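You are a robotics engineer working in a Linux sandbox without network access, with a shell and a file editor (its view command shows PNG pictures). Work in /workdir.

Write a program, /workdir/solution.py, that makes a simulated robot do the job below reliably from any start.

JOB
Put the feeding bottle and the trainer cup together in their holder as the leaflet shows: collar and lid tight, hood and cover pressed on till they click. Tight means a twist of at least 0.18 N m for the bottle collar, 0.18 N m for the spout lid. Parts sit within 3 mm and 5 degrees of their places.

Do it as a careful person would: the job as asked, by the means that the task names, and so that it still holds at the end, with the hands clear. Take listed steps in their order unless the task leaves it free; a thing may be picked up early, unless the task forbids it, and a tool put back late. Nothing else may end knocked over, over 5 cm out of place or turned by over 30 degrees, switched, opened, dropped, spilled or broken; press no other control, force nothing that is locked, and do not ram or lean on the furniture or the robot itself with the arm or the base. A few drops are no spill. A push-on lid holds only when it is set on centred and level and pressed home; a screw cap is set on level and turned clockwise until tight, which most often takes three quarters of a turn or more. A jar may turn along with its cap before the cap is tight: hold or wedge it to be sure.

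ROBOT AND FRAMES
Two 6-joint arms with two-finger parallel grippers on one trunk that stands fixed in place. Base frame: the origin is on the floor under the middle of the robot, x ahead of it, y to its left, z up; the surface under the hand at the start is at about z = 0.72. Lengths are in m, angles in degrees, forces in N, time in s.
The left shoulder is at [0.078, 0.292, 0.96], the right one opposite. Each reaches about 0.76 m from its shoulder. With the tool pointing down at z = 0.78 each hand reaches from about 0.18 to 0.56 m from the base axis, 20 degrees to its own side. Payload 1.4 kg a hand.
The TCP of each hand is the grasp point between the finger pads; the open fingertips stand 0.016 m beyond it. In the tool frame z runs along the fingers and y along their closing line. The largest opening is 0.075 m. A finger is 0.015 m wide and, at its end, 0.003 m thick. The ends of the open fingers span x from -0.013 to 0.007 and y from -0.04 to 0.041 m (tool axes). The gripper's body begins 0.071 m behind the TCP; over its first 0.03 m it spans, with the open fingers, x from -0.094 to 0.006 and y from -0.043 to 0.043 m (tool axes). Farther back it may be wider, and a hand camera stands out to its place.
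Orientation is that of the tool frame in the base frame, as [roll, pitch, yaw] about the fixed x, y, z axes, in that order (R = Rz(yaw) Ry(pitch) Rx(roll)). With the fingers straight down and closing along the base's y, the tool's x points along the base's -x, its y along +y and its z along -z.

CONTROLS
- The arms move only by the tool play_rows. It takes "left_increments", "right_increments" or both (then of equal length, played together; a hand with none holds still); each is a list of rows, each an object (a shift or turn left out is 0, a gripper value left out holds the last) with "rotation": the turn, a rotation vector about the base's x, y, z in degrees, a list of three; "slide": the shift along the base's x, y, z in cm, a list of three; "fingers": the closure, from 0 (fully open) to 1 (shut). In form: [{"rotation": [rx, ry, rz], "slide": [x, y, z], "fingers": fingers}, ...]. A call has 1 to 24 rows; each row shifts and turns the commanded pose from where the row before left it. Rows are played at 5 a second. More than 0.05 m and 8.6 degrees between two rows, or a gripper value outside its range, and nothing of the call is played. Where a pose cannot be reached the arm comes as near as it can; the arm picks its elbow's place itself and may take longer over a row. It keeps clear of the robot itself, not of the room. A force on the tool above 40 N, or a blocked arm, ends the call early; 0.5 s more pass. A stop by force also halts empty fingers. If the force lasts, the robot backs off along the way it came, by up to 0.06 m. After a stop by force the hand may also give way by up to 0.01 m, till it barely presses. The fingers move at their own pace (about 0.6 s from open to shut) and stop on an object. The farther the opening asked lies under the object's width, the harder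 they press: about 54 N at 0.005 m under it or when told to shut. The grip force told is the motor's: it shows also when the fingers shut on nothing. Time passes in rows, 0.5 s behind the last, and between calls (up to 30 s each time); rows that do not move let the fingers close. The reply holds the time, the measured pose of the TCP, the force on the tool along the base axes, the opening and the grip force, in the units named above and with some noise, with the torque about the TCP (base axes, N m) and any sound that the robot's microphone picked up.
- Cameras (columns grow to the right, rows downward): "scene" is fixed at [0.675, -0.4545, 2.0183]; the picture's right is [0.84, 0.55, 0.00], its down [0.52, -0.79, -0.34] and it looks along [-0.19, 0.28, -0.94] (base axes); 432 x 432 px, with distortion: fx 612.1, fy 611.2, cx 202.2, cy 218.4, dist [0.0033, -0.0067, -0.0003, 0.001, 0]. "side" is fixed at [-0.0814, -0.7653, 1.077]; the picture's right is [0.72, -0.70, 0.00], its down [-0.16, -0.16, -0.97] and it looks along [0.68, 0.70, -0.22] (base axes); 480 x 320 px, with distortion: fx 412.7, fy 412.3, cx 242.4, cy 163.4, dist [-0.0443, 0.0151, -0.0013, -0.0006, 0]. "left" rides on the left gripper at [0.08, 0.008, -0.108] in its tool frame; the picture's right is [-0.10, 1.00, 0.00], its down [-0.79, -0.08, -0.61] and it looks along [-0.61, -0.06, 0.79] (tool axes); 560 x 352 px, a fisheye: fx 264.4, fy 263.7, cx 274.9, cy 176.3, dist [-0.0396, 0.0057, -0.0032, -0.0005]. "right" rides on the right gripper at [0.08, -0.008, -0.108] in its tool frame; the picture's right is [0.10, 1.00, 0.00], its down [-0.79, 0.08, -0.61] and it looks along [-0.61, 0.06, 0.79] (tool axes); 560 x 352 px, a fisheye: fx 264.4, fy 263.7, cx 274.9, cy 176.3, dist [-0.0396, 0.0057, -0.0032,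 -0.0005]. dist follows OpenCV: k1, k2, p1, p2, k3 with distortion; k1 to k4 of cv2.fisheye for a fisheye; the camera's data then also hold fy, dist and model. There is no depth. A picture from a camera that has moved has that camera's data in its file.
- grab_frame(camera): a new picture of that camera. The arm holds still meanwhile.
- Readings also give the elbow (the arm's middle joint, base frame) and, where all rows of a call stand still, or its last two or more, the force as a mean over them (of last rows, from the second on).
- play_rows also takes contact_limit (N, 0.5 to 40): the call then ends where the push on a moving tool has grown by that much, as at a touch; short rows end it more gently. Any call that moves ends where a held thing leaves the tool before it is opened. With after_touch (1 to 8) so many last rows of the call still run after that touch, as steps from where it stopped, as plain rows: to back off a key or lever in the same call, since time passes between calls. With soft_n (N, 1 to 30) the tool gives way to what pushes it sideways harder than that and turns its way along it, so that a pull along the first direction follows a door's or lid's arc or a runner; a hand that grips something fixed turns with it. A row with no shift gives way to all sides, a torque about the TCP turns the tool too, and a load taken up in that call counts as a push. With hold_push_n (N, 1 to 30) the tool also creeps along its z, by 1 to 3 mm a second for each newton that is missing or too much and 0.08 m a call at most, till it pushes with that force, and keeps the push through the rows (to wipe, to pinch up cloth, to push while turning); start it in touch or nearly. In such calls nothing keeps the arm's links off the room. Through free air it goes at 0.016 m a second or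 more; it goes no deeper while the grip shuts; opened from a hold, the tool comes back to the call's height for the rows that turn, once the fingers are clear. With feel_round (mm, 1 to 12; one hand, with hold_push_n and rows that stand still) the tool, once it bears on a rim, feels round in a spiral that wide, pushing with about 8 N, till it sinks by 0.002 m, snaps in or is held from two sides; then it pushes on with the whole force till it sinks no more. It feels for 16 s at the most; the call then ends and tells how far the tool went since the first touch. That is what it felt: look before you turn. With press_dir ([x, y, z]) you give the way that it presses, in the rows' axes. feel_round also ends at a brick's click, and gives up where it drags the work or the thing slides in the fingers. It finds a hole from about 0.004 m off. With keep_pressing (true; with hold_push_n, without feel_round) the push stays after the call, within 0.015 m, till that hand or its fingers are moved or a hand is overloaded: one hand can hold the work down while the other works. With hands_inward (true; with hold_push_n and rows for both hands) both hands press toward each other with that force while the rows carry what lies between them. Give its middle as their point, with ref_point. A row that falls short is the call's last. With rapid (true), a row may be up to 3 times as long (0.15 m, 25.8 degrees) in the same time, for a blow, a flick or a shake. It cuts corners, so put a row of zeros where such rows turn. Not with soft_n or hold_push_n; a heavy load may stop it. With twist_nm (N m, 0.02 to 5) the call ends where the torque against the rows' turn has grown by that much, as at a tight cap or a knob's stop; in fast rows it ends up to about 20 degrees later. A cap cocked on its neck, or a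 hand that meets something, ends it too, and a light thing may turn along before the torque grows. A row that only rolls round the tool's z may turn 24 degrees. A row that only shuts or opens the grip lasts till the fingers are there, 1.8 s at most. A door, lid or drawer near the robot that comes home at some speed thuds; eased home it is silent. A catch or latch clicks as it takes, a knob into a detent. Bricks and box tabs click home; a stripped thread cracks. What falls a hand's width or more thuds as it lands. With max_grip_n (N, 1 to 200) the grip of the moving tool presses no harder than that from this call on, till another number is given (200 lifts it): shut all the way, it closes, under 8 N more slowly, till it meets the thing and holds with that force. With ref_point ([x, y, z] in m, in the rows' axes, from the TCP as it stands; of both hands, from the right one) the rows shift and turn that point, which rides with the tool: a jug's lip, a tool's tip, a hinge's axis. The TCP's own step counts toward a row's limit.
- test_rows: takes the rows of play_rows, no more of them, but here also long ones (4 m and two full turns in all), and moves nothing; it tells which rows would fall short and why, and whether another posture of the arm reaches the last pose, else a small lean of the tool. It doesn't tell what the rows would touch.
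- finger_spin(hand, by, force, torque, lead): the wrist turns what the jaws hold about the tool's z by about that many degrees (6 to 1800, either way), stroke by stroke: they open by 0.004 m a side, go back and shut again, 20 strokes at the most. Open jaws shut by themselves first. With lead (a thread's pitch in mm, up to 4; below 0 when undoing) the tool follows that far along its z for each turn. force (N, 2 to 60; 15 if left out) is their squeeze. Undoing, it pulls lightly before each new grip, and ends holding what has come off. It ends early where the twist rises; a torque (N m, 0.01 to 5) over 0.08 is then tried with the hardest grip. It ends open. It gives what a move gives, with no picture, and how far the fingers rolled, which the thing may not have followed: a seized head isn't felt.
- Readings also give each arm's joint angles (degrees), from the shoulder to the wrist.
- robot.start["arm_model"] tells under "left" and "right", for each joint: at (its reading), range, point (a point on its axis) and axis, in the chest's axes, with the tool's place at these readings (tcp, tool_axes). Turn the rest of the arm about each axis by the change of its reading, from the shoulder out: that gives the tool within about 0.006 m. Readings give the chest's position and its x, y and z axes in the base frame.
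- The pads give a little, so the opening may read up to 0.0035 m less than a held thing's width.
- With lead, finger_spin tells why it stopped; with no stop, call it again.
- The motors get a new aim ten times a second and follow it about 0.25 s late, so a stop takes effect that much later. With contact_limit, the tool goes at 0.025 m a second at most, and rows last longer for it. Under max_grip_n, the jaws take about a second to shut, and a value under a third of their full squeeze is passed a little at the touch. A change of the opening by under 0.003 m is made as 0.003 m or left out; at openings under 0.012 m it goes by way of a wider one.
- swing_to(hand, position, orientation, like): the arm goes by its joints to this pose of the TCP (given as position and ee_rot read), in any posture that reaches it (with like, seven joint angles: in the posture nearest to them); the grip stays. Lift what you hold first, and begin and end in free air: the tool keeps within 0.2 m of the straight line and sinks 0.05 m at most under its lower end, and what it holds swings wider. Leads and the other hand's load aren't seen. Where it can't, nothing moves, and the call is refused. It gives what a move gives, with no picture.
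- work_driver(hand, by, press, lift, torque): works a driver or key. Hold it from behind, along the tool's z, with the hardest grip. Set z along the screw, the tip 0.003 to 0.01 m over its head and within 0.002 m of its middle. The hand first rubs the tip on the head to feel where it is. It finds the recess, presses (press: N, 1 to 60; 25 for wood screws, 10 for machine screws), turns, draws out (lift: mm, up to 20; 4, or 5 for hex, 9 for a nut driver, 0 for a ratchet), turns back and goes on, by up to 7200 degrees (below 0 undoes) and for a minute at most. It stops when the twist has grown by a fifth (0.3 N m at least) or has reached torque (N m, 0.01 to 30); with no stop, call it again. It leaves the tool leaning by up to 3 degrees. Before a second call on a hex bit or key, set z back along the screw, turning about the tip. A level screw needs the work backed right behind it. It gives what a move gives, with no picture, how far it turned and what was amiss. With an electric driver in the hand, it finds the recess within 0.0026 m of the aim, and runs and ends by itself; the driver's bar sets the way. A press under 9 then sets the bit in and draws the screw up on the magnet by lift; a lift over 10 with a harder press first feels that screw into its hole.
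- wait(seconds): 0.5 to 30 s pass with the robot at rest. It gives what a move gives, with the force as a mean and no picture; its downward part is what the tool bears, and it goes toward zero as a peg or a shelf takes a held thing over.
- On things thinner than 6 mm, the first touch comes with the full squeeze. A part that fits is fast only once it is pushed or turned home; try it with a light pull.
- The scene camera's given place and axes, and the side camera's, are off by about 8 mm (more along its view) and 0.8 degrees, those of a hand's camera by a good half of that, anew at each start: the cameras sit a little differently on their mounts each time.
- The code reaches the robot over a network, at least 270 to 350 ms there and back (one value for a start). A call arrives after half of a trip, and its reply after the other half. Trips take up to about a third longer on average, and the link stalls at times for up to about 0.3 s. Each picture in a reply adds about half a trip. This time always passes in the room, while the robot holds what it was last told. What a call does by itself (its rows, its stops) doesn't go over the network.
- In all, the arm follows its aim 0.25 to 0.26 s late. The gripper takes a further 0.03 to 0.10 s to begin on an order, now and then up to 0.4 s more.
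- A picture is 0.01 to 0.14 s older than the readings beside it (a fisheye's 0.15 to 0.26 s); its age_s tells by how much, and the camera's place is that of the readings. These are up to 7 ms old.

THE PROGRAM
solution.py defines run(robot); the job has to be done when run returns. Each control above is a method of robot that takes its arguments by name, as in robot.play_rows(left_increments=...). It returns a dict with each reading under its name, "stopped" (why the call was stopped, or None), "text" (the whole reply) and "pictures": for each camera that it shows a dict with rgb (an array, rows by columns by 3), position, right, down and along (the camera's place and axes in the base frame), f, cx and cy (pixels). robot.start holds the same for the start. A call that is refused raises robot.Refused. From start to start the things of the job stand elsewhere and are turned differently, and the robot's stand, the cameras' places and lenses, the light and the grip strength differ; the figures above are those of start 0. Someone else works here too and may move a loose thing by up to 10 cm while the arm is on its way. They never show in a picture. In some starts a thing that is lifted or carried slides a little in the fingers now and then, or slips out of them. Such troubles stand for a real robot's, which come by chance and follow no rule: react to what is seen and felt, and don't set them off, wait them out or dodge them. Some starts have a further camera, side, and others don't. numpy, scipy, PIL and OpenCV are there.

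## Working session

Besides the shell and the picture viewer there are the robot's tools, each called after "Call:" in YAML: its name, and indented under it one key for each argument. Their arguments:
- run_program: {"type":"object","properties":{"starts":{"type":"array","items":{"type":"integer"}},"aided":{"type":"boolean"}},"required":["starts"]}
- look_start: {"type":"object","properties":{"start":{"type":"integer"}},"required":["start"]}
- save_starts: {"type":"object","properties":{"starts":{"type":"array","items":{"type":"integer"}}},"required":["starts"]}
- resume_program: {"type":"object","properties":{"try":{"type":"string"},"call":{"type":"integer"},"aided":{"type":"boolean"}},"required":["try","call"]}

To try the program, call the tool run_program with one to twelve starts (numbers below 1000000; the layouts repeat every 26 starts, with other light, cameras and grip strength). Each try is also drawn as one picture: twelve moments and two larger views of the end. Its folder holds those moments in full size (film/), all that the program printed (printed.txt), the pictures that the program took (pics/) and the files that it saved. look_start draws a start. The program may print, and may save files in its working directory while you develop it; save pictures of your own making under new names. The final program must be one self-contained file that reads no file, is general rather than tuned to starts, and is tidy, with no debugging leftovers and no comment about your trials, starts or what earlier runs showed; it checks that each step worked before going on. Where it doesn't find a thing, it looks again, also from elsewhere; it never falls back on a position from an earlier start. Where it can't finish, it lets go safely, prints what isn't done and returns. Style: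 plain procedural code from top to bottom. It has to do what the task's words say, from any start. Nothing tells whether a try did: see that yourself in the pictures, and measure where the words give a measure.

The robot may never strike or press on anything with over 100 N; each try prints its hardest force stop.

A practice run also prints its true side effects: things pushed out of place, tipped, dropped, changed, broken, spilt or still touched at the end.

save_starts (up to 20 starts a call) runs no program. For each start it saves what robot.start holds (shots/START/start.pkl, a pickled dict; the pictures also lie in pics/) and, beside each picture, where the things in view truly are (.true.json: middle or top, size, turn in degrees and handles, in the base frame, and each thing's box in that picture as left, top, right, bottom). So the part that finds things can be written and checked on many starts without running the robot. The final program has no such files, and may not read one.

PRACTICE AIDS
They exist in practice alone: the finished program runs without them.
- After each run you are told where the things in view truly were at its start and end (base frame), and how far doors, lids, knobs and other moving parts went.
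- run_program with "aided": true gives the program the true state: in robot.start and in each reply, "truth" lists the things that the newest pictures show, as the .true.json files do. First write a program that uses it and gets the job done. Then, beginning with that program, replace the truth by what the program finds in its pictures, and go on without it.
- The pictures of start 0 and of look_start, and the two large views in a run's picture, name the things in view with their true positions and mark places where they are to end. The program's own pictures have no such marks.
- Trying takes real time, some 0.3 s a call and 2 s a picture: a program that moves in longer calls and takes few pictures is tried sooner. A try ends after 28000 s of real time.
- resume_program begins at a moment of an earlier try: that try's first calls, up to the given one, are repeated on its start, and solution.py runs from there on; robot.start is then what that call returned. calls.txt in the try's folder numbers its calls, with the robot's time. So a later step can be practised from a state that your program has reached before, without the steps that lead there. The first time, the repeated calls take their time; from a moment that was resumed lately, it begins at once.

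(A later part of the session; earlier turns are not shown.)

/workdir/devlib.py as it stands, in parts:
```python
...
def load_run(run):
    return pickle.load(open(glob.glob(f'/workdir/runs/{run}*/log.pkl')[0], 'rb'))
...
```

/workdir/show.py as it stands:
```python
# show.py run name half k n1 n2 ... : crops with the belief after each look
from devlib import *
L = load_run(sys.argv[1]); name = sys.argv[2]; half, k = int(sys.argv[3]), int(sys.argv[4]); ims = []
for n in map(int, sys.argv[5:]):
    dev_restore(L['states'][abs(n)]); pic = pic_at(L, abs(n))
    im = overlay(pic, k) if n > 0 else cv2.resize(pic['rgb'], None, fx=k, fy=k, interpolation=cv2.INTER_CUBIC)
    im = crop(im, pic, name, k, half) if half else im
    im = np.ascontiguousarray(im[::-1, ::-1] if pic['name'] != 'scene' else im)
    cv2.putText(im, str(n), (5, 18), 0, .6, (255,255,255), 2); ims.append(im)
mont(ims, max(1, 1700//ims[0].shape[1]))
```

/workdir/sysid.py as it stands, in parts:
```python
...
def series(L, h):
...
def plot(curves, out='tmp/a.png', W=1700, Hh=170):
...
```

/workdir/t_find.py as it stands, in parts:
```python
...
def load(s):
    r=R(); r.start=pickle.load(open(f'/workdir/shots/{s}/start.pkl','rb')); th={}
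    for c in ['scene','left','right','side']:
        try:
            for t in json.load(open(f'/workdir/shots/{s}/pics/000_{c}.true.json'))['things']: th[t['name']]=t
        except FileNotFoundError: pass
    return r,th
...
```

```bash
cd /workdir; grep -v -E '^ +#[0-9]+ fit left unconfirmed:\[\] bad:\[\]' runs/011_start26/printed.txt | grep -v -E 'bottle true.*on holder' | sed -e 's/ Tz.*op/ op/' | cut -c1-130 | head -190
```

```text
== #0 survey
== #16 do_step bottle
bottle left 22 -15.0 -15.0
== #16 pick bottle left 22 -15.0
  #17 t43 l 16x cmd[ 239.4 -300.8  -91.6] rot[ -0.2 -12.1 -14.8] mv[ 236.9 -297.7  -90.1] F[-6.   2.2 -1.3] op72.0 g0   
  #18 t44 l 3x cmd[0. 0. 0.] rot[0. 0. 0.] mv[ 0.1 -0.2  0.2] F[-3.2  1.4 -0.9] op72.0 g0 {'max_grip_n': 200}  
       bottle true[ 82. 148.   0.] yaw-90.0 tilt0 err[-0.7  0.8  0.4] lean0.2 on None
  #20 t46 l 1x cmd[ 1.7 -4.   3.3] rot[-0.1 -0.6  0.4] mv[ 2.7 -3.7  3. ] F[ 0.9 -0.1  0.9] op72.0 g0   
  #21 t49 l 7x cmd[ -3.2   0.1 -66. ] rot[-0.2  0.4 -0.1] mv[  0.7   0.  -60.6] F[-2.8  2.2  0.9] op72.0 g0   
       bottle true[ 82. 148.   0.] yaw-90.0 tilt0 err[-0.7  0.8  0.4] lean0.2 on None
  #23 t51 l 1x cmd[-1.  -0.4 -5.9] rot[-0.1  0.4 -0. ] mv[-2.3  0.5 -8.5] F[-0.5  0.7  1.9] op72.0 g0   
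  #24 t52 l 1x cmd[ 4.3 -2.2 10.7] rot[-0.9 -1.2 -0.1] mv[ 1.4 -1.3  0.9] F[-0.6  0.8 -0.1] op72.0 g0   
  #25 t53 l 1x cmd[-1.4  3.6  6.4] rot[0.4 0.1 0.2] mv[-0.2  1.8  0.4] F[ 3.2 -1.  -0.4] op72.0 g0   
  #26 t54 l 1x cmd[-2.2 -2.5  0. ] rot[-0.1  0.1 -0.3] mv[-0.8 -1.4  0.9] F[ 3.2 -1.3 -0.9] op72.0 g0   
       bottle true[ 82. 148.   0.] yaw-90.0 tilt0 err[-0.7  0.7  0.4] lean0.2 on None
  #28 t58 l 3x cmd[0. 0. 0.] rot[0. 0. 0.] mv[-2.9  0.6 -0.5] F[ 2.7 -1.3  0. ] op50.0 g22 {'max_grip_n': 25}  
       bottle true[ 82. 148.   0.] yaw-90.0 tilt0 err[-0.7  0.9  0.4] lean0.4 on left
  #30 t60 l 3x cmd[ 4.7 -1.9 25.6] rot[-0.4 -1.  -0. ] mv[ 2.9 -1.1 19.5] F[ 2.3 -0.9 -1.5] op50.0 g22   
       bottle true[ 85. 147.  19.] yaw-90.0 tilt0 err[-0.6  0.5  0.6] lean0.5 on left
== #31 set_down bottle left -14.999833733206517
  #32 t62 l 1x cmd[ 0.8 -0.3 23.8] rot[-0.1 -0.2  0. ] mv[ 0.2 -0.4 22.6] F[-0.9  1.5 -2.9] op50.0 g22   
  #33 t64 l 6x cmd[-85.8 -90.8  -5.4] rot[  0.8   0.3 -15.6] mv[-80.7 -92.9   2.1] F[ 3.2 -2.3 -0.7] op50.0 g22   
  #34 t65 l 1x cmd[ -2.2   2.6 -11.5] rot[0.6 0.3 1.2] mv[ -4.4   3.9 -12.1] F[ 3.6 -2.6 -0.4] op50.0 g21   
       bottle true[-2. 55. 31.] yaw-105.0 tilt1 err[0.2 0.  0.9] lean1.2 on left
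  #36 t67 l 1x cmd[ -0.2  -2.9 -12.9] rot[ 0.9  2.6 -1.2] mv[ 2.8 -3.3 -0.4] F[-1.8  1.7 -0.2] op50.0 g22   
  #37 t68 l 1x cmd[-0.5  0.7 -5.3] rot[ 0.  -0.   1.1] mv[ 0.6 -0.7 -2.4] F[0.9 0.6 0.5] op50.0 g22   
  #38 t69 l 1x cmd[-0.1  0.4  3. ] rot[ 0.4  0.3 -0.6] mv[-2.4  1.8 -1.7] F[-1.   0.4 -0.6] op50.0 g22   
  #39 t70 l 1x cmd[ 0.7 -0.6  0.3] rot[-0.1 -0.1  0.2] mv[-0.3 -0.3 -0.8] F[-5.3  4.3 -0.9] op50.0 g21   
  #40 t72 l 1x cmd[ 5.7 -1.8  5.4] rot[-0.9 -1.3  0.2] mv[ 2.5 -1.5  1.8] F[-0.7  0.3  0.3] op50.0 g22   
       bottle true[ 1. 51. 28.] yaw-105.0 tilt1 err[0.4 0.3 0.4] lean0.6 on left
  #42 t74 l 1x cmd[-4.   4.4 -4.8] rot[ 0.8  1.8 -0.2] mv[-1.8  2.5 -0.6] F[-1.8  1.4  0.1] op50.0 g22   
  #43 t75 l 1x cmd[-0.6 -4.7  0.3] rot[-0.3 -0.4  0.4] mv[-0.9 -2.1 -0.3] F[-4.   2.9 -2.1] op50.0 g22   
  #44 t76 l 1x cmd[1.9 3.8 0.1] rot[ 0.2  0.1 -0.6] mv[1.6 1.  0.4] F[-3.8  2.  -1.2] op50.0 g22   
       bottle true[-1. 51. 28.] yaw-105.0 tilt2 err[ 1.   0.7 -0.1] lean0.3 on left
  #46 t78 l 3x cmd[ -2.4   2.4 -23. ] rot[0.  0.5 0.1] mv[  1.4  -0.1 -17.5] F[-0.5  0.   1.1] op50.0 g22   
  #47 t79 l 1x cmd[-2.6  0.6  1.4] rot[-0.   0.5  0.9] mv[-0.6 -0.4 -0.6] F[-1.7  1.5  0.3] op50.0 g22   
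  #48 t80 l 1x cmd[-0.6  1.   3.9] rot[ 0.2 -0.2  0. ] mv[0.4 0.4 0. ] F[-0.7  1.6 -0.6] op50.0 g22   
  #49 t82 l 1x cmd[-0.7 -2.3  4.8] rot[-0.1 -0.6 -0.5] mv[-0.8 -0.7 -0.1] F[ 4.  -2.1 -1.3] op50.0 g21   
  #50 t83 l 1x cmd[2.6 1.5 1.5] rot[ 0.1 -0.3 -0.5] mv[ 0.8  1.3 -0.2] F[-0.9  1.8 -1.8] op50.0 g22   
       bottle true[ 1. 52.  9.] yaw-105.0 tilt2 err[ 0.6 -0.3  0.4] lean0.7 on left
  #52 t86 l 4x cmd[ -2.4   0.6 -16.9] rot[ 0.2  1.6 -0.1] mv[ 0.  -0.1 -3.5] F[-2.8  2.5  1.4] op50.0 g22   
       bottle true[ 1. 52.  6.] yaw-105.0 tilt2 err[ 0.9 -0.4  0.1] lean1.2 on left
== #53 release bottle left
  #54 t88 l 3x cmd[0. 0. 0.] rot[0. 0. 0.] mv[-0.5 -0.2  0. ] F[-0.6 -0.1  1.1] op72.0 g0 {'max_grip_n': 200}  
  #56 t91 l 4x cmd[ 5.6 -3.7 49.7] rot[-1.3 -1.9  0. ] mv[-1.4  0.9 30. ] F[-0.6  0.2 -1.4] op72.0 g0   
== #57 do_step vent
vent left 38 -45.0 15.0
== #57 pick vent left 38 -45.0
  #58 t94 l 3x cmd[-1.9  1.3 51.7] rot[ 0.2  0.2 -0. ] mv[-1.   1.2 50.8] F[ 2.  -1.3 -0.7] op72.0 g0   
  #59 t96 l 5x cmd[106.4 -22.6 -14.1] rot[-11.8 -14.9 -14.4] mv[102.9 -23.6   1. ] F[-5.3  1.7 -0.6] op37.1 g0   
  #60 t97 l 3x cmd[ -3.5   5.2 -68.4] rot[1.3 0.6 0.5] mv[  1.9  -0.1 -60.1] F[ 0.2 -0.5  1.4] op37.1 g0   
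  #61 t99 l 3x cmd[0. 0. 0.] rot[0. 0. 0.] mv[0.1 0.2 0. ] F[-0.4  0.5  2.7] op37.1 g0 {'max_grip_n': 200}  
 #62 fit left unconfirmed:['bottle'] bad:[]
       vent true[102.  30.   0.] yaw-90.0 tilt0 err[0.5 0.1 0.4] lean1.3 on None
  #63 t101 l 1x cmd[-0.2 -0.4  2.4] rot[-1.1  0.  -0.5] mv[-1.4  0.6 -3.8] F[ 2.7 -1.4  1. ] op37.1 g0   
  #64 t102 l 1x cmd[2.3 1.7 5.9] rot[ 0.3 -0.4  0.4] mv[ 0.   1.7 -0.5] F[-1.2 -0.8 -0.1] op37.1 g0   
  #65 t103 l 2x cmd[ -1.8   0.4 -28.9] rot[-0.1  0.6  0.2] mv[  2.8  -0.7 -15.2] F[ 0.1 -0.2  2.5] op37.1 g0   
  #66 t104 l 1x cmd[-2.3 -1.7 -2.1] rot[0.3 0.1 0.1] mv[-1.9  0.3 -3. ] F[ 0.9 -0.7  0.2] op37.1 g0   
 #67 fit left unconfirmed:['bottle'] bad:[]
       vent true[102.  30.   0.] yaw-90.0 tilt0 err[0.3 0.2 0.4] lean1.3 on None
  #68 t106 l 1x cmd[-0.3  1.  -6.1] rot[0.  0.1 0.3] mv[-0.8  0.5 -6.1] F[ 0.4 -0.8  2.1] op37.1 g0   
 #69 fit left unconfirmed:['bottle'] bad:['bottle']
       vent true[102.  30.   0.] yaw-90.0 tilt0 err[0.1 0.2 0.5] lean1.3 on None
  #70 t110 l 3x cmd[0. 0. 0.] rot[0. 0. 0.] mv[ 0.7 -1.3 -2. ] F[ 1.1 -0.7  2.3] op15.5 g16 {'max_grip_n': 20}  
 #71 fit left unconfirmed:['bottle'] bad:['bottle']
       vent true[102.  29.   1.] yaw-89.0 tilt1 err[ 1.   0.2 -1. ] lean1.0 on left
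  #72 t114 l 6x cmd[ 4.9 -2.8 68.1] rot[-1.  -1.7 -0. ] mv[-1.2  0.1 44.9] F[-3.4  2.  -1. ] op15.5 g16   
       vent true[103.  30.  46.] yaw-89.0 tilt2 err[ 0.1 -0.  -0.4] lean2.0 on left
== #73 set_down vent left 15.007678032544607
  #74 t117 l 5x cmd[-2.8  1.6 90.3] rot[ 1.   1.8 -0. ] mv[ -0.6   2.1 104.7] F[ 2.  -1.5  0.8] op15.5 g16   
  #75 t119 l 1x cmd[ 1.4 -3.6 10. ] rot[-0.5 -1.5 -0.1] mv[ 2.7 -1.6  5.5] F[ 6.5 -3.6  1.1] op15.5 g16   
  #76 t122 l 5x cmd[-103.9   22.1    2.3] rot[ 0.5  1.6 14.6] mv[-103.2   21.8    0.1] F[-0.2 -0.1 -1.1] op15.5 g16   
  #77 t123 l 1x cmd[  0.4  -0.8 -22.4] rot[1.2 1.6 0. ] mv[ 1.  -1.1 -7.8] F[-1.2  2.6  0. ] op15.5 g17   
       vent true[  2.  52. 145.] yaw-74.0 tilt1 err[-0.8  0.5  1.4] lean0.8 on left
  #79 t126 l 2x cmd[ 1.2  0.  -7.7] rot[-0.2  1.1 -0.4] mv[  0.4   0.1 -10.7] F[ 2.3 -1.3  2.2] op15.5 g16   
  #80 t127 l 1x cmd[ 0.7 -1.8  6.7] rot[ 0.4 -0.6  0.2] mv[-0.5  0.3  1.9] F[ 0.4 -0.4  1.2] op15.5 g16   
  #81 t128 l 1x cmd[-0.6 -0.   5.1] rot[-0.9 -1.1  0. ] mv[ 1.  -2.  -0.9] F[-0.9  1.  -1.6] op15.5 g16   
  #82 t129 l 1x cmd[0.  2.3 7.5] rot[-0.6  0.1  0.2] mv[-2.3  4.1  1. ] F[-2.   0.3 -1.9] op15.5 g16   
  #83 t131 l 1x cmd[ 3.5 -8.1 -3.3] rot[-0.3 -0.7 -1.4] mv[ 5.  -7.9  9.3] F[-5.1  3.4 -2.2] op15.5 g16   
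       vent true[  6.  46. 148.] yaw-75.0 tilt0 err[-0.5  0.4 -0. ] lean1.5 on left
  #85 t133 l 2x cmd[ -4.5  10.4 -19.4] rot[1.9 2.5 1.6] mv[ -2.5   4.6 -11.9] F[-1.1  0.3  1. ] op15.5 g16   
  #86 t135 l 1x cmd[-0.5 -3.6 16.7] rot[-1.3 -2.2 -0.3] mv[-1.7 -0.3  0. ] F[ 3.9 -2.  -0.1] op15.5 g16   
  #87 t136 l 1x cmd[2.3 1.1 6.6] rot[-0.3 -0.1 -0.8] mv[-0.7  0.1  3.3] F[ 1.4  0.1 -0.3] op15.5 g16   
  #88 t137 l 1x cmd[ 1.5 -1.2 -5.3] rot[-0.5  0.2  0.9] mv[ 1.6 -1.4  2.5] F[ 2.3 -0.9  0.7] op15.5 g16   
  #89 t138 l 1x cmd[ -0.5   4.6 -11.3] rot[ 2.   0.6 -0.3] mv[ 1.5  2.4 -3.1] F[-1.3 -0.5  1.7] op15.5 g16   
       vent true[  2.  50. 139.] yaw-75.0 tilt1 err[ 0.   0.5 -0.3] lean0.6 on left
  #91 t143 l 11x cmd[ -2.4   0.6 -68.6] rot[-0.1  1.4 -0. ] mv[ -2.3   1.8 -67.4] F[-2.1  1.6  0. ] op15.5 g17   
  #92 t144 l 1x cmd[ 3.4 -5.4 19. ] rot[-0.7 -2.2  0. ] mv[-0.2 -1.3  2.5] F[ 1.3 -1.  -2.3] op15.5 g16   
  #93 t146 l 1x cmd[0.  1.9 0.3] rot[-0.6 -0.2  0.5] mv[4.  0.5 5.7] F[-0.6  0.6 -0.5] op15.5 g16   
  #94 t146 l 1x cmd[ -5.6  -0.9 -15.1] rot[ 1.5  2.3 -0.4] mv[-4.9  0.7 -6.1] F[-2.1  2.9  0.2] op15.5 g16   
  #95 t148 l 1x cmd[ 4.4 -3.4  8.6] rot[-1.4 -1.5 -0.5] mv[ 3.3 -3.5  1.5] F[ 0.9 -0.2 -0.4] op15.5 g16   
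       vent true[ 2. 50. 74.] yaw-75.0 tilt1 err[ 1.   0.2 -0.5] lean0.4 on left
  #97 t150 l 3x cmd[ -4.6   4.1 -24. ] rot[1.4 1.  0.7] mv[ -1.7   1.4 -12.5] F[ 1.6 -1.8  1.8] op15.5 g16   
       vent true[ 2. 51. 62.] yaw-74.0 tilt1 err[ 0.4  0.2 -0.5] lean0.6 on left
  #99 t153 l 5x cmd[-0.2  1.7 -7.8] rot[-0.4  0.9 -0.1] mv[-0.5 -0.3 -6.4] F[ 0.4 -0.3  2. ] op15.5 g17   
       vent true[ 0. 51. 56.] yaw-75.0 tilt1 err[ 1.1 -0.6 -0.7] lean0.8 on left
== #100 release vent left
  #101 t156 l 3x cmd[0. 0. 0.] rot[0. 0. 0.] mv[ 0.   0.5 -0.7] F[-0.1  1.   0.5] op37.4 g0 {'max_grip_n': 200}  
       vent true[-1. 52. 55.] yaw-75.0 tilt0 err[-0.7  0.7  0.7] lean1.8 on bottle
  #103 t158 l 4x cmd[ 4.1 -3.1 50.6] rot[-1.3 -1.8 -0. ] mv[ 0.  -0.2 32.2] F[-0.9  1.2 -1.3] op37.4 g0   
       vent true[-1. 52. 55.] yaw-75.0 tilt0 err[-0.5  0.3  0.7] lean1.9 on bottle
== #104 do_step teat
teat left 22 0.0 -30.0
== #104 pick teat left 22 0.0
  #105 t162 l 7x cmd[-17.3  92.1   0.9] rot[ 5.1 12.1 30.2] mv[-19.1  88.8   3.6] F[-2.8  2.4 -2.4] op47.5 g0   
  #106 t164 l 5x cmd[  -5.3    2.8 -123.9] rot[0.4 1.5 0.1] mv[   0.     0.2 -108.3] F[ 0.8 -0.8  3.3] op47.5 g0   
  #107 t166 l 3x cmd[0. 0. 0.] rot[0. 0. 0.] mv[ 0.   0.5 -0.2] F[-0.8 -0.5  1.8] op47.5 g0 {'max_grip_n': 200}  
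       teat true[-20. 145.   0.] yaw-90.0 tilt0 err[-0.1  0.1 -0.1] lean0.3 on None
       vent true[-1. 52. 55.] yaw-75.0 tilt0 err[-0.1  0.   0.3] lean2.0 on bottle
  #109 t169 l 6x cmd[ -0.7  -0.  -49.8] rot[-0.1  0.1  0.2] mv[  0.1   0.7 -52. ] F[-0.7  0.4  1.7] op47.5 g0   
 #110 fit left unconfirmed:['vent'] bad:[]
       teat true[-20. 145.   0.] yaw-90.0 tilt0 err[ 0.2  0.1 -0.2] lean0.2 on None
       vent true[-1. 52. 55.] yaw-75.0 tilt0 err[-0.1 -0.1  0.2] lean2.0 on bottle
  #111 t170 l 1x cmd[ 0.8 -3.3 -3.8] rot[ 0.2 -0.4 -0.2] mv[-3.3  0.2 -7.5] F[-1.6  0.3  1.4] op47.5 g0   
  #112 t172 l 1x cmd[ 6.3 -1.2 12.7] rot[-1.4 -1.4 -0.7] mv[ 2.7 -0.1  2.5] F[ 2.  -1.8 -2.5] op47.5 g0   
 #113 fit left unconfirmed:['vent'] bad:[]
       teat true[-20. 145.   0.] yaw-90.0 tilt0 err[ 0.3  0.1 -0.3] lean0.2 on None
       vent true[-1. 52. 55.] yaw-75.0 tilt0 err[-0.1 -0.2  0.2] lean2.0 on bottle
  #114 t175 l 3x cmd[0. 0. 0.] rot[0. 0. 0.] mv[ 1.5 -0.6  0.3] F[ 0.5 -1.1  0.5] op23.4 g3 {'max_grip_n': 4}  
 #115 fit left unconfirmed:['vent'] bad:[]
       teat true[-20. 145.   0.] yaw-90.0 tilt0 err[-0.5 -0.6  0.4] lean3.1 on left
       vent true[-1. 52. 55.] yaw-75.0 tilt0 err[-0.1 -0.   0.1] lean2.0 on bottle
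  #116 t178 l 3x cmd[ 3.3 -1.7 23.8] rot[-0.1 -0.1 -0. ] mv[ 2.2 -1.  21.9] F[ 0.2  0.8 -1.7] op23.4 g3   
 #117 fit left unconfirmed:['vent'] bad:[]
       teat true[-18. 144.  22.] yaw-90.0 tilt0 err[-3.4 -1.5  1.1] lean7.5 on left
       vent true[-1. 52. 55.] yaw-75.0 tilt0 err[-0.8 -0.2  0.2] lean1.9 on bottle
== #117 set_down teat left -29.999915476902675
  #118 t181 l 6x cmd[ -1.6   0.8 145.8] rot[-0.  -0.1  0. ] mv[  1.3  -0.3 144.6] F[-0.8 -0.6 -2.9] op23.4 g3   
  #119 t183 l 7x cmd[ 15.2 -92.  -14.5] rot[ -6.8   5.7 -29.5] mv[ 18.4 -88.3  -0.4] F[-5.   2.4 -0.9] op23.4 g3   
  #120 t184 l 1x cmd[ -1.5  -0.5 -15.2] rot[ 0.   0.2 -0.1] mv[  2.1  -2.8 -10.1] F[-0.6  0.3  1.4] op23.4 g3   
       teat true[  4.  52. 156.] yaw-119.0 tilt7 err[-4.3  1.4  2.3] lean2.6 on left
       vent true[-1. 52. 55.] yaw-75.0 tilt0 err[-0.3 -0.2  0.3] lean1.9 on bottle
  #122 t186 l 2x cmd[ 1.1 -0.3 -3.1] rot[2.5 0.8 1.3] mv[-2.9 -0.2 -8.6] F[-3.9  2.1  1. ] op23.4 g3   
  #123 t188 l 1x cmd[1.  0.8 0.2] rot[-0.6  0.2 -0.8] mv[0.6 0.3 0.9] F[ 0.4 -1.3 -0.5] op23.4 g3   
       teat true[  1.  50. 147.] yaw-118.0 tilt7 err[-3.1  2.2  1.5] lean5.9 on left
       vent true[-1. 52. 55.] yaw-75.0 tilt0 err[-0.  -0.   0.3] lean2.0 on bottle
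  #125 t190 l 2x cmd[ 0.4 -0.4 11.2] rot[ 3.6 -5.8  1.2] mv[ 0.2 -0.6 -1. ] F[ 4.4 -3.5  0.8] op23.4 g3   
  #126 t191 l 1x cmd[-0.3  4.2  0.6] rot[0.4 0.3 0.3] mv[0.3 1.7 1.5] F[ 2.5 -2.3  0.2] op23.4 g3   
  #127 t192 l 1x cmd[-0.8 -3.5  0.5] rot[-0.2 -0.3 -0.3] mv[-0.8 -1.4  0.8] F[ 4.7 -2.7  0. ] op23.4 g2   
  #128 t193 l 1x cmd[3.  2.6 0.1] rot[-0.1 -0.2 -0.3] mv[1.6 0.7 0.9] F[ 5.3 -4.2  0.9] op23.4 g3   
  #129 t194 l 1x cmd[-2.3 -2.3 -5.7] rot[0.6 1.2 0.5] mv[-1.1 -0.5  3.1] F[-0.6 -0.3 -0.1] op23.4 g3   
       teat true[  2.  51. 153.] yaw-118.0 tilt4 err[-3.   2.   0.9] lean1.4 on left
       vent true[-1. 52. 55.] yaw-75.0 tilt0 err[-0.1 -0.1  0.3] lean2.0 on bottle
  #131 t197 l 3x cmd[-1.  -0.9 -5.9] rot[-0.2 -2.5 -1.1] mv[-0.6 -1.2 -9.2] F[ 3.4 -1.6  1.4] op26.3 g8   
  #132 t198 l 1x cmd[ -0.2   1.8 -11.7] rot[0.4 2.1 0.3] mv[ 0.2  0.8 -1.1] F[-1.   1.9  3.1] op26.6 g6   
  #133 t199 l 1x cmd[-1.3 -1.5 -1.5] rot[-0.   0.3  0.6] mv[-0.1 -0.4  0.2] F[0.3 0.6 2.1] op26.6 g6   
  #134 t200 l 1x cmd[-0.9  0.8 -2.6] rot[0.1 0.4 0. ] mv[-0.4 -1.2 -0.8] F[-5.3  3.2  1.4] op26.6 g7   
  #135 t201 l 1x cmd[-0.1  2.2 -5.4] rot[0.1 0.1 0. ] mv[ 1.8  1.  -0.6] F[ 0.7 -1.   4.4] op26.6 g6   
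       teat true[  4.  48. 142.] yaw-119.0 tilt13 err[-3.1  2.7  1.4] lean2.8 on left
       vent true[-1. 51. 56.] yaw-74.0 tilt0 err[ 0.2  0.5 -0.7] lean2.0 on bottle
  #137 t204 l 6x cmd[-0.3 -1.5  5.9] rot[-1.7 -4.8  0.1] mv[ 0.1 -1.2 -2. ] F[0.3 0.6 3.7] op26.6 g7   
       teat true[  7.  47. 141.] yaw-119.0 tilt18 err[-3.8  2.5  0.8] lean2.2 on left
       vent true[ 0. 51. 56.] yaw-75.0 tilt1 err[-0.4  0.3 -0.6] lean1.9 on bottle
== #138 release teat left
  #139 t207 l 3x cmd[0. 0. 0.] rot[0. 0. 0.] mv[-1.   0.6 -0.7] F[0.3 0.3 2.2] op46.4 g0 {'max_grip_n': 200}  
 #140 fit left unconfirmed:['vent'] bad:[]
       teat true[ -1.  52. 136.] yaw-119.0 tilt0 err[-3.4  1.8  0.4] lean1.1 on vent
       vent true[-1. 52. 55.] yaw-75.0 tilt0 err[-0.2  0.1  0.4] lean2.8 on bottle
  #141 t209 l 4x cmd[ 2.1 -1.8 39.2] rot[-0.6 -0.6 -0. ] mv[-3.6  3.  16.3] F[ 0.3  1.2 -1.9] op46.4 g0   
 #142 fit left unconfirmed:['vent'] bad:[]
       teat true[ -1.  52. 136.] yaw-119.0 tilt0 err[-3.2  1.8  0.5] lean0.7 on vent
       vent true[-1. 52. 55.] yaw-75.0 tilt0 err[-0.   0.1  0.4] lean2.7 on bottle
== #142 do_step collar
collar left 22 -15.0 -15.0
== #142 pick collar left 22 -15.0
  #143 t212 l 2x cmd[-1.1  1.  38.3] rot[0.2 0.2 0. ] mv[ 0.6  0.  42.8] F[ 0.4  1.1 -1.4] op46.4 g0   
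  #144 t214 l 8x cmd[-19.1 175.3  -8.1] rot[ 0.4  2.3 12.4] mv[-18.2 171.5  -3.8] F[ 5.1 -2.5  1.8] op68.8 g0   
  #145 t217 l 7x cmd[  -5.6    3.2 -167.3] rot[0.5 1.9 0.1] mv[  -3.9    1.9 -156.6] F[-0.2 -0.2  2.1] op68.8 g0   
  #146 t218 l 3x cmd[0. 0. 0.] rot[0. 0. 0.] mv[0. 0. 0.] F[-0.6 -0.6 -0.1] op68.8 g0 {'max_grip_n': 200}  
       collar true[-20. 228.   0.] yaw-90.0 tilt0 err[-1.   0.1  0.2] lean0.5 on None
  #148 t220 l 1x cmd[7.  1.3 3.1] rot[ 0.6 -1.   1.1] mv[ 1.9  2.6 -1.1] F[-3.4  1.4  0.9] op68.8 g0   
  #149 t222 l 4x cmd[ -7.   -2.2 -35.1] rot[-0.   0.6 -0.6] mv[ -1.2  -1.4 -31.3] F[-0.1 -0.5  1.6] op68.8 g0   
       collar true[-20. 228.   0.] yaw-90.0 tilt0 err[-1.   0.1  0.2] lean0.5 on None
  #151 t224 l 1x cmd[ 0.  -1.  -5.3] rot[ 0.2 -0.1 -0.1] mv[-0.3 -0.4 -6. ] F[0.8 1.  2.1] op68.8 g0   
  #152 t225 l 1x cmd[ 4.8 -3.8  3.6] rot[-1.  -0.1 -0.3] mv[ 1.1 -0.2  1.4] F[-0.3  0.9  1.2] op68.8 g0   
       collar true[-20. 228.   0.] yaw-90.0 tilt0 err[-1.1  0.2  0.1] lean0.5 on None
  #154 t228 l 3x cmd[0. 0. 0.] rot[0. 0. 0.] mv[ 0.9 -2.  -0.1] F[-1.7  1.6  1.1] op47.2 g22 {'max_grip_n': 25}  
       collar true[-20. 227.   0.] yaw-90.0 tilt0 err[-0.6  0.3 -0.4] lean0.6 on left
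  #156 t231 l 3x cmd[ 6.  -1.4 32.4] rot[-0.4 -1.6  0. ] mv[ 1.1 -0.6 22.3] F[-0.7  1.4 -0.7] op47.2 g22   
       collar true[-19. 227.  22.] yaw-90.0 tilt0 err[-1.6  0.  -0.4] lean1.3 on left
== #157 set_down collar left -15.00101510074444
  #158 t235 l 8x cmd[ -2.9   0.9 182.6] rot[-0.1 -0.3  0. ] mv[  1.4   0.1 180.5] F[-1.4  0.2 -1.9] op47.2 g22   
  #159 t237 l 7x cmd[  16.3 -169.8  -13.1] rot[  1.7   2.1 -14.4] mv[  15.6 -167.8   -2.5] F[1.1 0.4 0.4] op47.2 g22   
  #160 t238 l 1x cmd[  0.   -3.9 -14.4] rot[-0.8  0.2 -1.4] mv[ 1.8 -4.6 -9.1] F[0.3 1.  0.1] op47.2 g22   
       collar true[ -1.  52. 189.] yaw-105.0 tilt1 err[-1.   0.9  0.6] lean0.2 on left
  #162 t241 l 2x cmd[-1.  -0.3 -5.9] rot[-0.4  0.   0.6] mv[ -1.7   0.8 -11.8] F[-1.8  1.5 -0.6] op47.2 g22   
  #163 t242 l 1x cmd[2.2 1.3 2.9] rot[ 0.8 -0.3 -0.3] mv[ 1.  -0.8  4.8] F[-3.8  2.2 -2.1] op47.2 g22   
  #164 t243 l 1x cmd[0.7 1.5 2.4] rot[-1.  -0.5  0.6] mv[ 2.3 -0.4 -2.3] F[ 0.4 -0.3  0.3] op47.2 g22   
  #165 t244 l 1x cmd[-5.3  1.1  3.2] rot[0.6 0.4 0.1] mv[-4.8  2.4 -3.2] F[-0.3  1.2 -0.8] op47.2 g22   
  #166 t245 l 1x cmd[ 5.3 -1.7 -3.1] rot[-0.1  0.1  0.3] mv[ 3.2 -2.3  8.2] F[-5.4  2.9 -1.5] op47.2 g22   
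```

```bash
cd /workdir; grep -E "fit left" runs/011_start26/printed.txt | awk '{print $1}' | tr -d '#' | tr '\n' ' '; python3 show.py 011 bottle 130 2 $(grep -E "fit left" runs/011_start26/printed.txt | awk '{print $1}' | tr -d '#' | sed -n '10p;11p;22p;23p;24p;42p')
```

```text
19 22 27 29 31 35 41 45 51 53 55 57 62 67 69 71 73 78 84 90 96 98 100 102 104 108 110 113 115 117 121 124 130 136 138 140 142 147 150 153 155 157 161 167 171 177 180 182 
```

View /workdir/tmp/a.png

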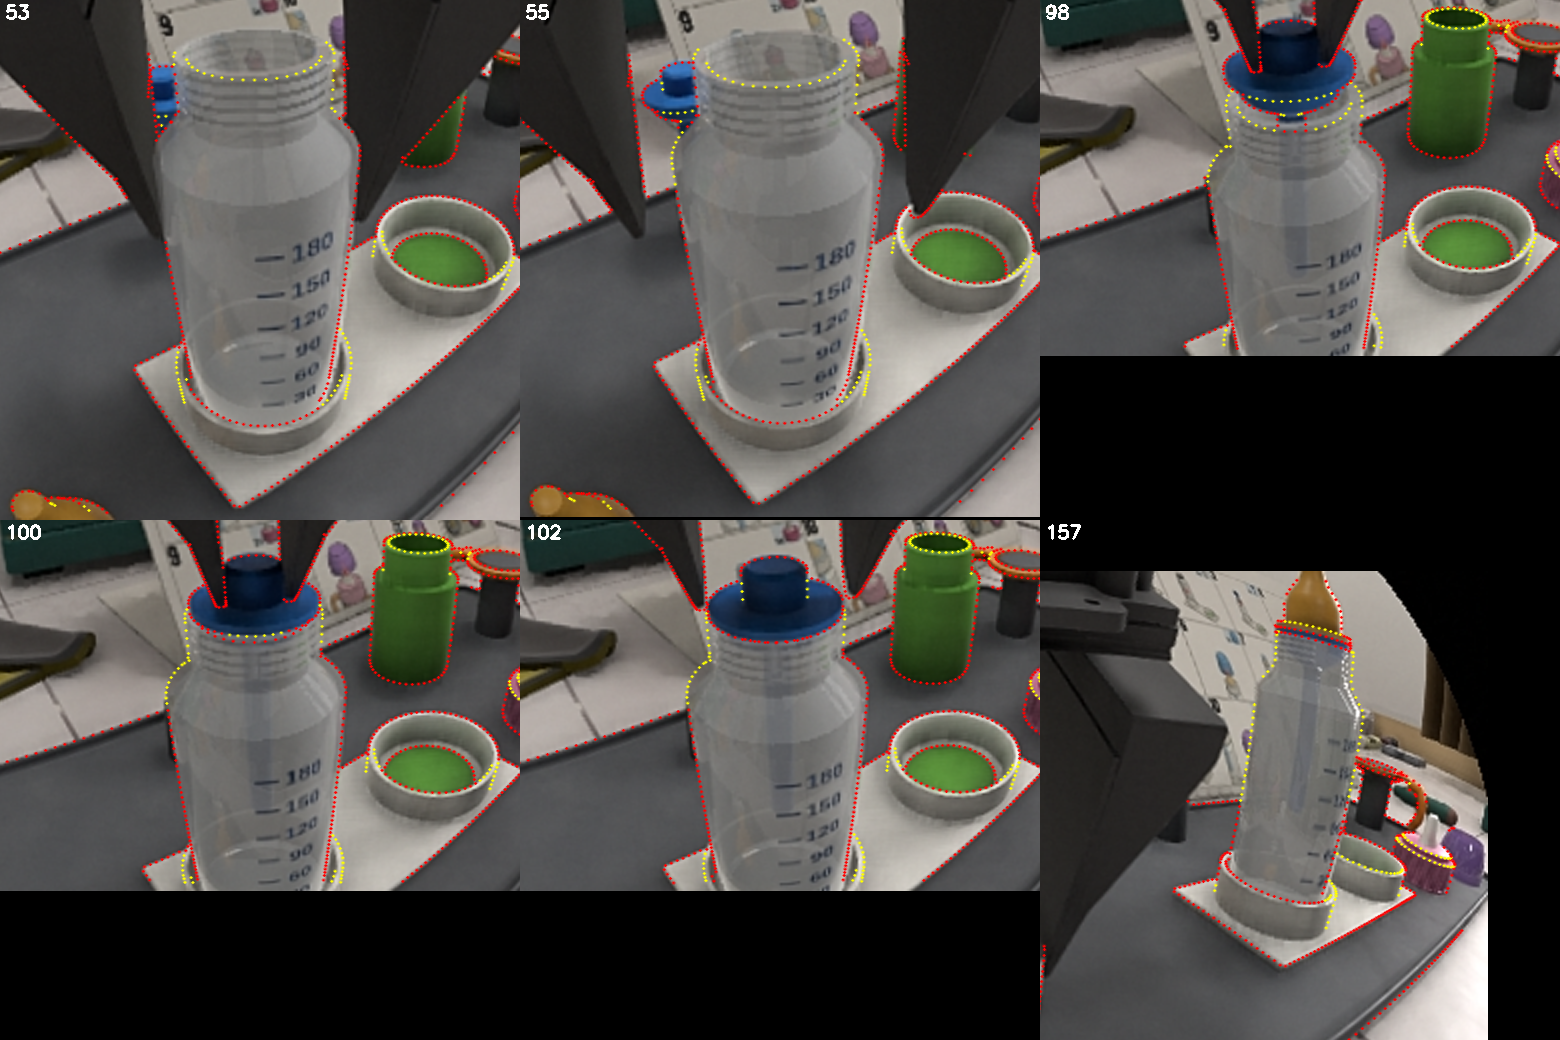

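```bash
cd /workdir; python3 show.py 011 teat 70 3 113 115 117 121 130 136 140 161; cp tmp/a.png tmp/b.png; cat > t2.py <<'EOF'
from sysid import *
L=load_run('011'); S=series(L,'left')
e = np.degrees(S['qc']-S['qm']); dq = np.degrees(np.diff(S['qm'], axis=0, prepend=S['qm'][:1])); dc = np.degrees(np.diff(S['qc'], axis=0, prepend=S['qc'][:1]))
for i,n in enumerate(S['n']):
    if 76<n<100 or 158<n<180: print(n,S['rows'][i],'dc',dc[i,:4],'dq',dq[i,:4],'e',e[i,:4], 'q',np.degrees(S['qm'][i,1:4]).round())
EOF
python3 t2.py
```

```text
77 1 dc [ 0.07  2.15  1.3  -1.47] dq [ 0.1   0.69  0.69 -1.05] e [ 0.26  0.79  0.31 -0.21] q [23. 84. 39.]
79 2 dc [-0.47  1.01  0.   -0.28] dq [-0.26  0.97  0.72 -0.83] e [ 0.05  0.83 -0.4   0.34] q [24. 84. 38.]
80 1 dc [ 0.45  0.02 -1.45  1.17] dq [ 0.1   0.29 -1.04  1.27] e [ 0.41  0.57 -0.81  0.24] q [24. 83. 39.]
81 1 dc [ 0.05 -1.42  1.41 -1.39] dq [ 0.18 -0.14  0.67 -1.22] e [ 0.28 -0.72 -0.07  0.07] q [24. 84. 38.]
82 1 dc [-0.45 -0.6  -0.78  1.15] dq [-0.27 -0.38  0.05  1.03] e [ 0.1  -0.94 -0.9   0.18] q [24. 84. 39.]
83 1 dc [ 0.49  1.13 -0.56 -1.31] dq [ 0.39 -0.08 -1.13 -1.01] e [ 0.2   0.27 -0.33 -0.12] q [24. 83. 38.]
85 2 dc [-0.53  0.89  1.93  0.38] dq [-0.31  0.75  0.89  0.26] e [-0.02  0.41  0.72  0.01] q [24. 84. 39.]
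86 1 dc [ 0.52 -2.11  0.16 -0.57] dq [ 0.26 -0.52  0.85 -0.6 ] e [ 0.24 -1.18  0.03  0.04] q [24. 85. 38.]
87 1 dc [-0.5  -0.   -1.42  1.17] dq [ 0.03 -0.12 -0.61  0.82] e [-0.29 -1.06 -0.78  0.39] q [24. 84. 39.]
88 1 dc [-0.08  0.41  0.66 -1.17] dq [-0.08 -0.1  -0.2  -0.31] e [-0.28 -0.56  0.08 -0.46] q [24. 84. 38.]
89 1 dc [-0.03  0.85  0.76 -0.05] dq [-0.16  0.05  0.64 -0.66] e [-0.14  0.25  0.21  0.15] q [24. 85. 38.]
91 11 dc [ -0.22   3.49  10.43 -12.85] dq [ -0.14   3.18  10.59 -12.69] e [-0.22  0.57  0.04 -0.02] q [27. 95. 25.]
92 1 dc [ 0.63 -1.55 -1.35  0.74] dq [ 0.24 -0.03 -0.55  0.6 ] e [ 0.17 -0.95 -0.76  0.12] q [27. 95. 26.]
93 1 dc [-0.31 -0.6   1.   -0.88] dq [-0.34 -0.75  0.32 -0.98] e [ 0.2  -0.8  -0.08  0.22] q [26. 95. 25.]
94 1 dc [ 0.43  2.05 -0.55  1.22] dq [ 0.34  0.63 -0.13  1.12] e [ 0.29  0.63 -0.5   0.31] q [27. 95. 26.]
95 1 dc [-0.17 -0.87  0.07 -1.26] dq [-0.08  0.07 -0.02 -1.19] e [ 0.2  -0.32 -0.41  0.25] q [27. 95. 25.]
97 3 dc [ 0.23  1.6   2.7  -2.65] dq [ 0.17  0.61  2.   -2.37] e [ 0.26  0.67  0.29 -0.04] q [27. 97. 22.]
99 5 dc [-0.52  0.7   0.63 -0.87] dq [-0.06  0.5   0.76 -1.18] e [-0.2   0.87  0.17  0.27] q [28. 97. 21.]
159 7 dc [ 20.08  24.66 -33.61  11.68] dq [ 19.88  22.2  -32.22  11.07] e [ 0.32  0.99 -1.72  1.03] q [38. 61. 61.]
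160 1 dc [ 0.08 -0.02  3.36 -3.7 ] dq [ 0.14  0.6   1.13 -2.09] e [ 0.26  0.37  0.51 -0.58] q [39. 63. 59.]
162 2 dc [ 0.01 -0.43  2.07 -1.81] dq [-0.03 -0.25  3.05 -2.5 ] e [ 0.3   0.2  -0.47  0.1 ] q [38. 66. 57.]
163 1 dc [ 0.01  0.54 -1.57  1.22] dq [ 0.11  0.39 -1.73  1.36] e [ 0.2   0.35 -0.3  -0.03] q [39. 64. 58.]
164 1 dc [-0.37 -1.24  1.64 -1.39] dq [-0.18 -0.14  0.85 -1.32] e [ 0.01 -0.75  0.49 -0.1 ] q [39. 65. 57.]
165 1 dc [ 0.39 -0.54  0.03  1.21] dq [ 0.15 -0.41  1.26  0.06] e [ 0.25 -0.87 -0.74  1.05] q [38. 66. 57.]
166 1 dc [-0.26  1.46 -1.71  0.25] dq [-0.01  0.31 -2.26  1.26] e [-0.01  0.28 -0.19  0.04] q [38. 64. 58.]
168 1 dc [-0.23  0.4   1.49 -1.16] dq [-0.23  0.15  0.91 -1.03] e [-0.    0.53  0.39 -0.09] q [39. 65. 57.]
169 1 dc [ 0.53 -0.16 -0.12  1.15] dq [ 0.15 -0.19  0.86  0.19] e [ 0.37  0.56 -0.59  0.87] q [38. 65. 57.]
170 1 dc [ 0.01  0.25 -1.5   0.08] dq [ 0.08  0.29 -1.13  0.47] e [ 0.3   0.51 -0.96  0.49] q [39. 64. 58.]
172 6 dc [-0.23  0.16  8.64 -8.72] dq [ 0.03  0.23  7.03 -7.76] e [ 0.04  0.45  0.65 -0.47] q [39. 71. 50.]
173 1 dc [-0.29 -0.    0.21 -0.08] dq [-0.12  0.01  0.77 -0.58] e [-0.13  0.43  0.08  0.03] q [39. 72. 49.]
174 1 dc [ 0.11 -0.02 -1.39  1.2 ] dq [ 0.04  0.15 -0.63  0.97] e [-0.05  0.26 -0.67  0.26] q [39. 71. 50.]
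175 1 dc [-0.08 -0.8   1.2  -1.22] dq [-0.03 -0.2   0.33 -1.06] e [-0.11 -0.34  0.19  0.1 ] q [39. 72. 49.]
176 1 dc [ 0.05  0.18 -0.44  1.24] dq [-0.11 -0.02 -0.02  0.65] e [ 0.05 -0.14 -0.23  0.68] q [39. 72. 50.]
178 3 dc [-0.16  1.15  2.88 -4.02] dq [-0.02  0.46  2.22 -3.18] e [-0.09  0.55  0.42 -0.16] q [39. 74. 47.]
179 1 dc [0.1  0.1  0.05 0.39] dq [0.04 0.16 0.04 0.08] e [-0.03  0.49  0.43  0.15] q [39. 74. 47.]
```

View /workdir/tmp/b.png

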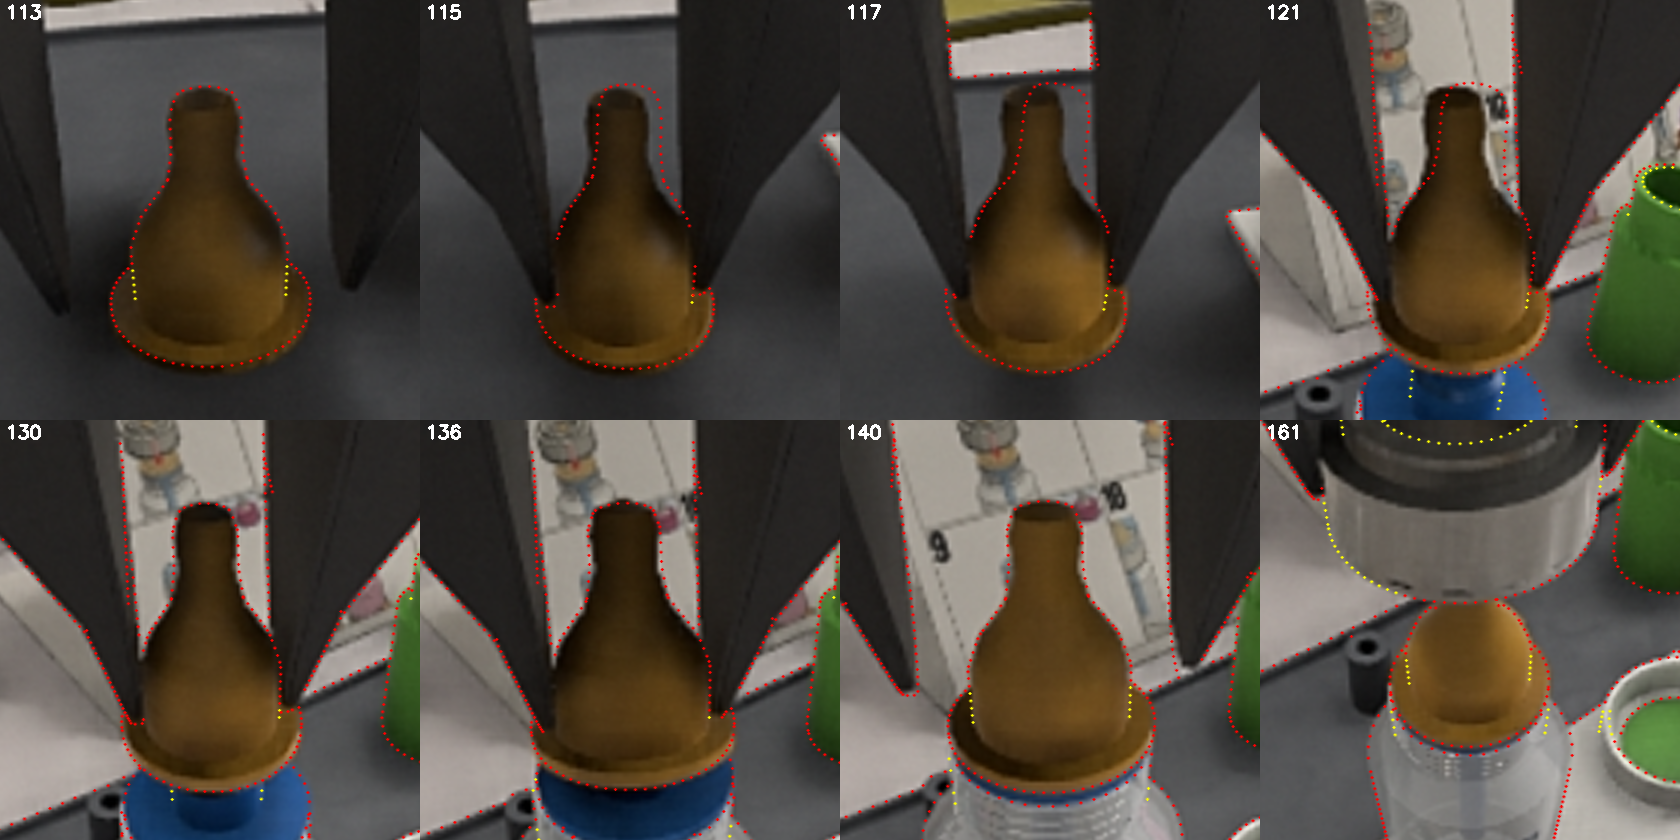

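```bash
cd /workdir; cat > t3.py <<'EOF'
from sysid import *
D=pickle.load(open('tmp/D.pkl','rb'))+[series(load_run('011'),'left')]
for S in (D[0],D[4]):
    e=(S['qc']-S['qm'])[3:]; tau=S['tau'][3:]
    A=np.c_[e,np.ones(len(e))]; M=np.linalg.lstsq(A,tau,rcond=None)[0]
    print(M.T.round(1)); print((A@M-tau).std(0), tau.std(0))
    print('corr e',np.corrcoef(e.T).round(2))
S=D[4]
for i,n in enumerate(S['n']):
    if 158<n<180: print(n,'e',np.degrees(S['qc']-S['qm'])[i],'tau',S['tau'][i])
EOF
python3 t3.py
```

```text
[[-35.9  -3.   -0.1  -7.6   2.4  -1.9  -0. ]
 [-11.6  -2.6 -45.3  -8.8  10.6   1.5   0.1]
 [-17.6  20.4 -74.5 -13.7  16.3   0.3   0.2]
 [-14.   21.4 -49.1 -11.4  10.6   0.    0.2]
 [ 12.3   1.3   1.2   3.4  -2.9   1.4   0. ]
 [ -3.8  -1.2   1.   -0.1   0.2  -4.   -0. ]]
[0.23 0.35 0.57 0.41 0.08 0.04] [0.28 0.54 1.08 0.79 0.09 0.06]
corr e [[ 1.   -0.02 -0.09  0.01  0.56  0.35]
 [-0.02  1.   -0.71  0.57  0.11 -0.01]
 [-0.09 -0.71  1.   -0.82 -0.21 -0.15]
 [ 0.01  0.57 -0.82  1.    0.18  0.17]
 [ 0.56  0.11 -0.21  0.18  1.    0.69]
 [ 0.35 -0.01 -0.15  0.17  0.69  1.  ]]
[[-22.1   0.4  -3.2  -7.    3.7 -10.7   0. ]
 [ 12.7 -18.1 -43.2 -13.2  -7.5   2.8  -0.2]
 [  2.2   4.4 -52.  -19.3 -16.1  18.   -0.2]
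 [ -2.3  14.2 -28.5 -14.  -13.8  15.3  -0.1]
 [ 10.2  -0.1   1.1   2.8  -4.2   5.1  -0. ]
 [ -1.7  -0.    0.5  -0.4   0.5  -5.2   0. ]]
[0.26 0.48 0.8  0.57 0.1  0.04] [0.29 0.7  0.96 0.68 0.11 0.05]
corr e [[ 1.   -0.07 -0.26  0.23  0.33  0.34]
 [-0.07  1.   -0.02 -0.12 -0.17  0.01]
 [-0.26 -0.02  1.   -0.66  0.02 -0.05]
 [ 0.23 -0.12 -0.66  1.   -0.03  0.15]
 [ 0.33 -0.17  0.02 -0.03  1.    0.42]
 [ 0.34  0.01 -0.05  0.15  0.42  1.  ]]
159 e [ 0.32  0.99 -1.72  1.03  0.1   0.18] tau [-0.41 -0.13 -0.21 -0.12  0.12 -0.07]
160 e [ 0.26  0.37  0.51 -0.58 -0.32 -0.19] tau [-0.49  0.01  0.1   0.13  0.17 -0.03]
162 e [ 0.3   0.2  -0.47  0.1  -0.3   0.21] tau [-0.09  0.35  0.73  0.58  0.06 -0.02]
163 e [ 0.2   0.35 -0.3  -0.03  0.16 -0.18] tau [ 0.17  1.08  1.64  1.13 -0.09  0.03]
164 e [ 0.01 -0.75  0.49 -0.1  -0.08  0.19] tau [-0.02 -0.18 -0.23 -0.15  0.01  0.03]
165 e [ 0.25 -0.87 -0.74  1.05  0.21  0.57] tau [-0.35  0.37  0.44  0.23  0.06 -0.04]
166 e [-0.01  0.28 -0.19  0.04  0.05  0.41] tau [ 0.36  0.81  1.82  1.49 -0.15  0.02]
168 e [-0.    0.53  0.39 -0.09  0.16  0.1 ] tau [-0.11 -0.72 -0.89 -0.52 -0.01  0.02]
169 e [ 0.37  0.56 -0.59  0.87 -0.21 -0.  ] tau [ 0.33 -0.38 -0.42 -0.21 -0.09  0.06]
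170 e [ 0.3   0.51 -0.96  0.49  0.29  0.37] tau [-0.35  0.73  1.52  1.21  0.06 -0.08]
172 e [ 0.04  0.45  0.65 -0.47 -0.57  0.22] tau [-0.1  -0.95 -1.19 -0.64  0.09 -0.01]
173 e [-0.13  0.43  0.08  0.03 -0.67 -0.15] tau [ 0.44 -0.3  -0.97 -0.78 -0.19  0.08]
174 e [-0.05  0.26 -0.67  0.26 -0.69 -0.03] tau [-0.14  0.61  1.47  1.15  0.1  -0.05]
175 e [-0.11 -0.34  0.19  0.1  -0.41  0.24] tau [ 0.29  0.12  0.04 -0.03 -0.1  -0.02]
176 e [ 0.05 -0.14 -0.23  0.68  0.29  0.31] tau [ 0.43 -0.21 -0.47 -0.38 -0.13 -0.  ]
178 e [-0.09  0.55  0.42 -0.16  0.22  0.63] tau [-0.06 -0.66 -0.81 -0.44  0.01 -0.04]
179 e [-0.03  0.49  0.43  0.15 -0.06  0.36] tau [ 0.   -0.48 -0.36 -0.1   0.02 -0.03]
```

```bash
cd /workdir; cat > t4.py <<'EOF'
from sysid import *
L=load_run('009_start0'); h='left'; S=series(L,h); C={c['n']:c for c in L['calls']}
F=np.array([C[n]['reply'][h+'_wrist_force'] for n in S['n']]); T=np.array([C[n]['reply'][h+'_torque'] for n in S['n']])
et=-np.einsum('nij,ni->nj',S['J'][:,:3,:3],F)/80; ew=-np.einsum('nij,ni->nj',S['J'][:,3:,3:],T)/10
e=S['qc']-S['qm']; print(np.linalg.norm(S['J'][10,:3],axis=0), S['J'][10].round(2))
et=np.c_[et,ew]; dq=np.diff(S['qm'],axis=0,prepend=S['qm'][:1])
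plot([[np.degrees(e[2:120,j]), np.degrees(et[2:120,j]), np.clip(np.degrees(dq[2:120,j]),-1,1)] for j in range(6)])
EOF
python3 t4.py
```

```text
[0.48 0.46 0.39 0.24 0.17 0.04] [[-0.28  0.   -0.18 -0.19  0.1  -0.02]
 [-0.39 -0.    0.13  0.14  0.14 -0.04]
 [-0.   -0.46 -0.32 -0.07  0.01  0.  ]
 [ 0.    0.59  0.59  0.59  0.73 -0.4 ]
 [ 0.    0.81  0.81  0.81 -0.53  0.19]
 [-1.    0.    0.   -0.    0.44  0.9 ]]
```

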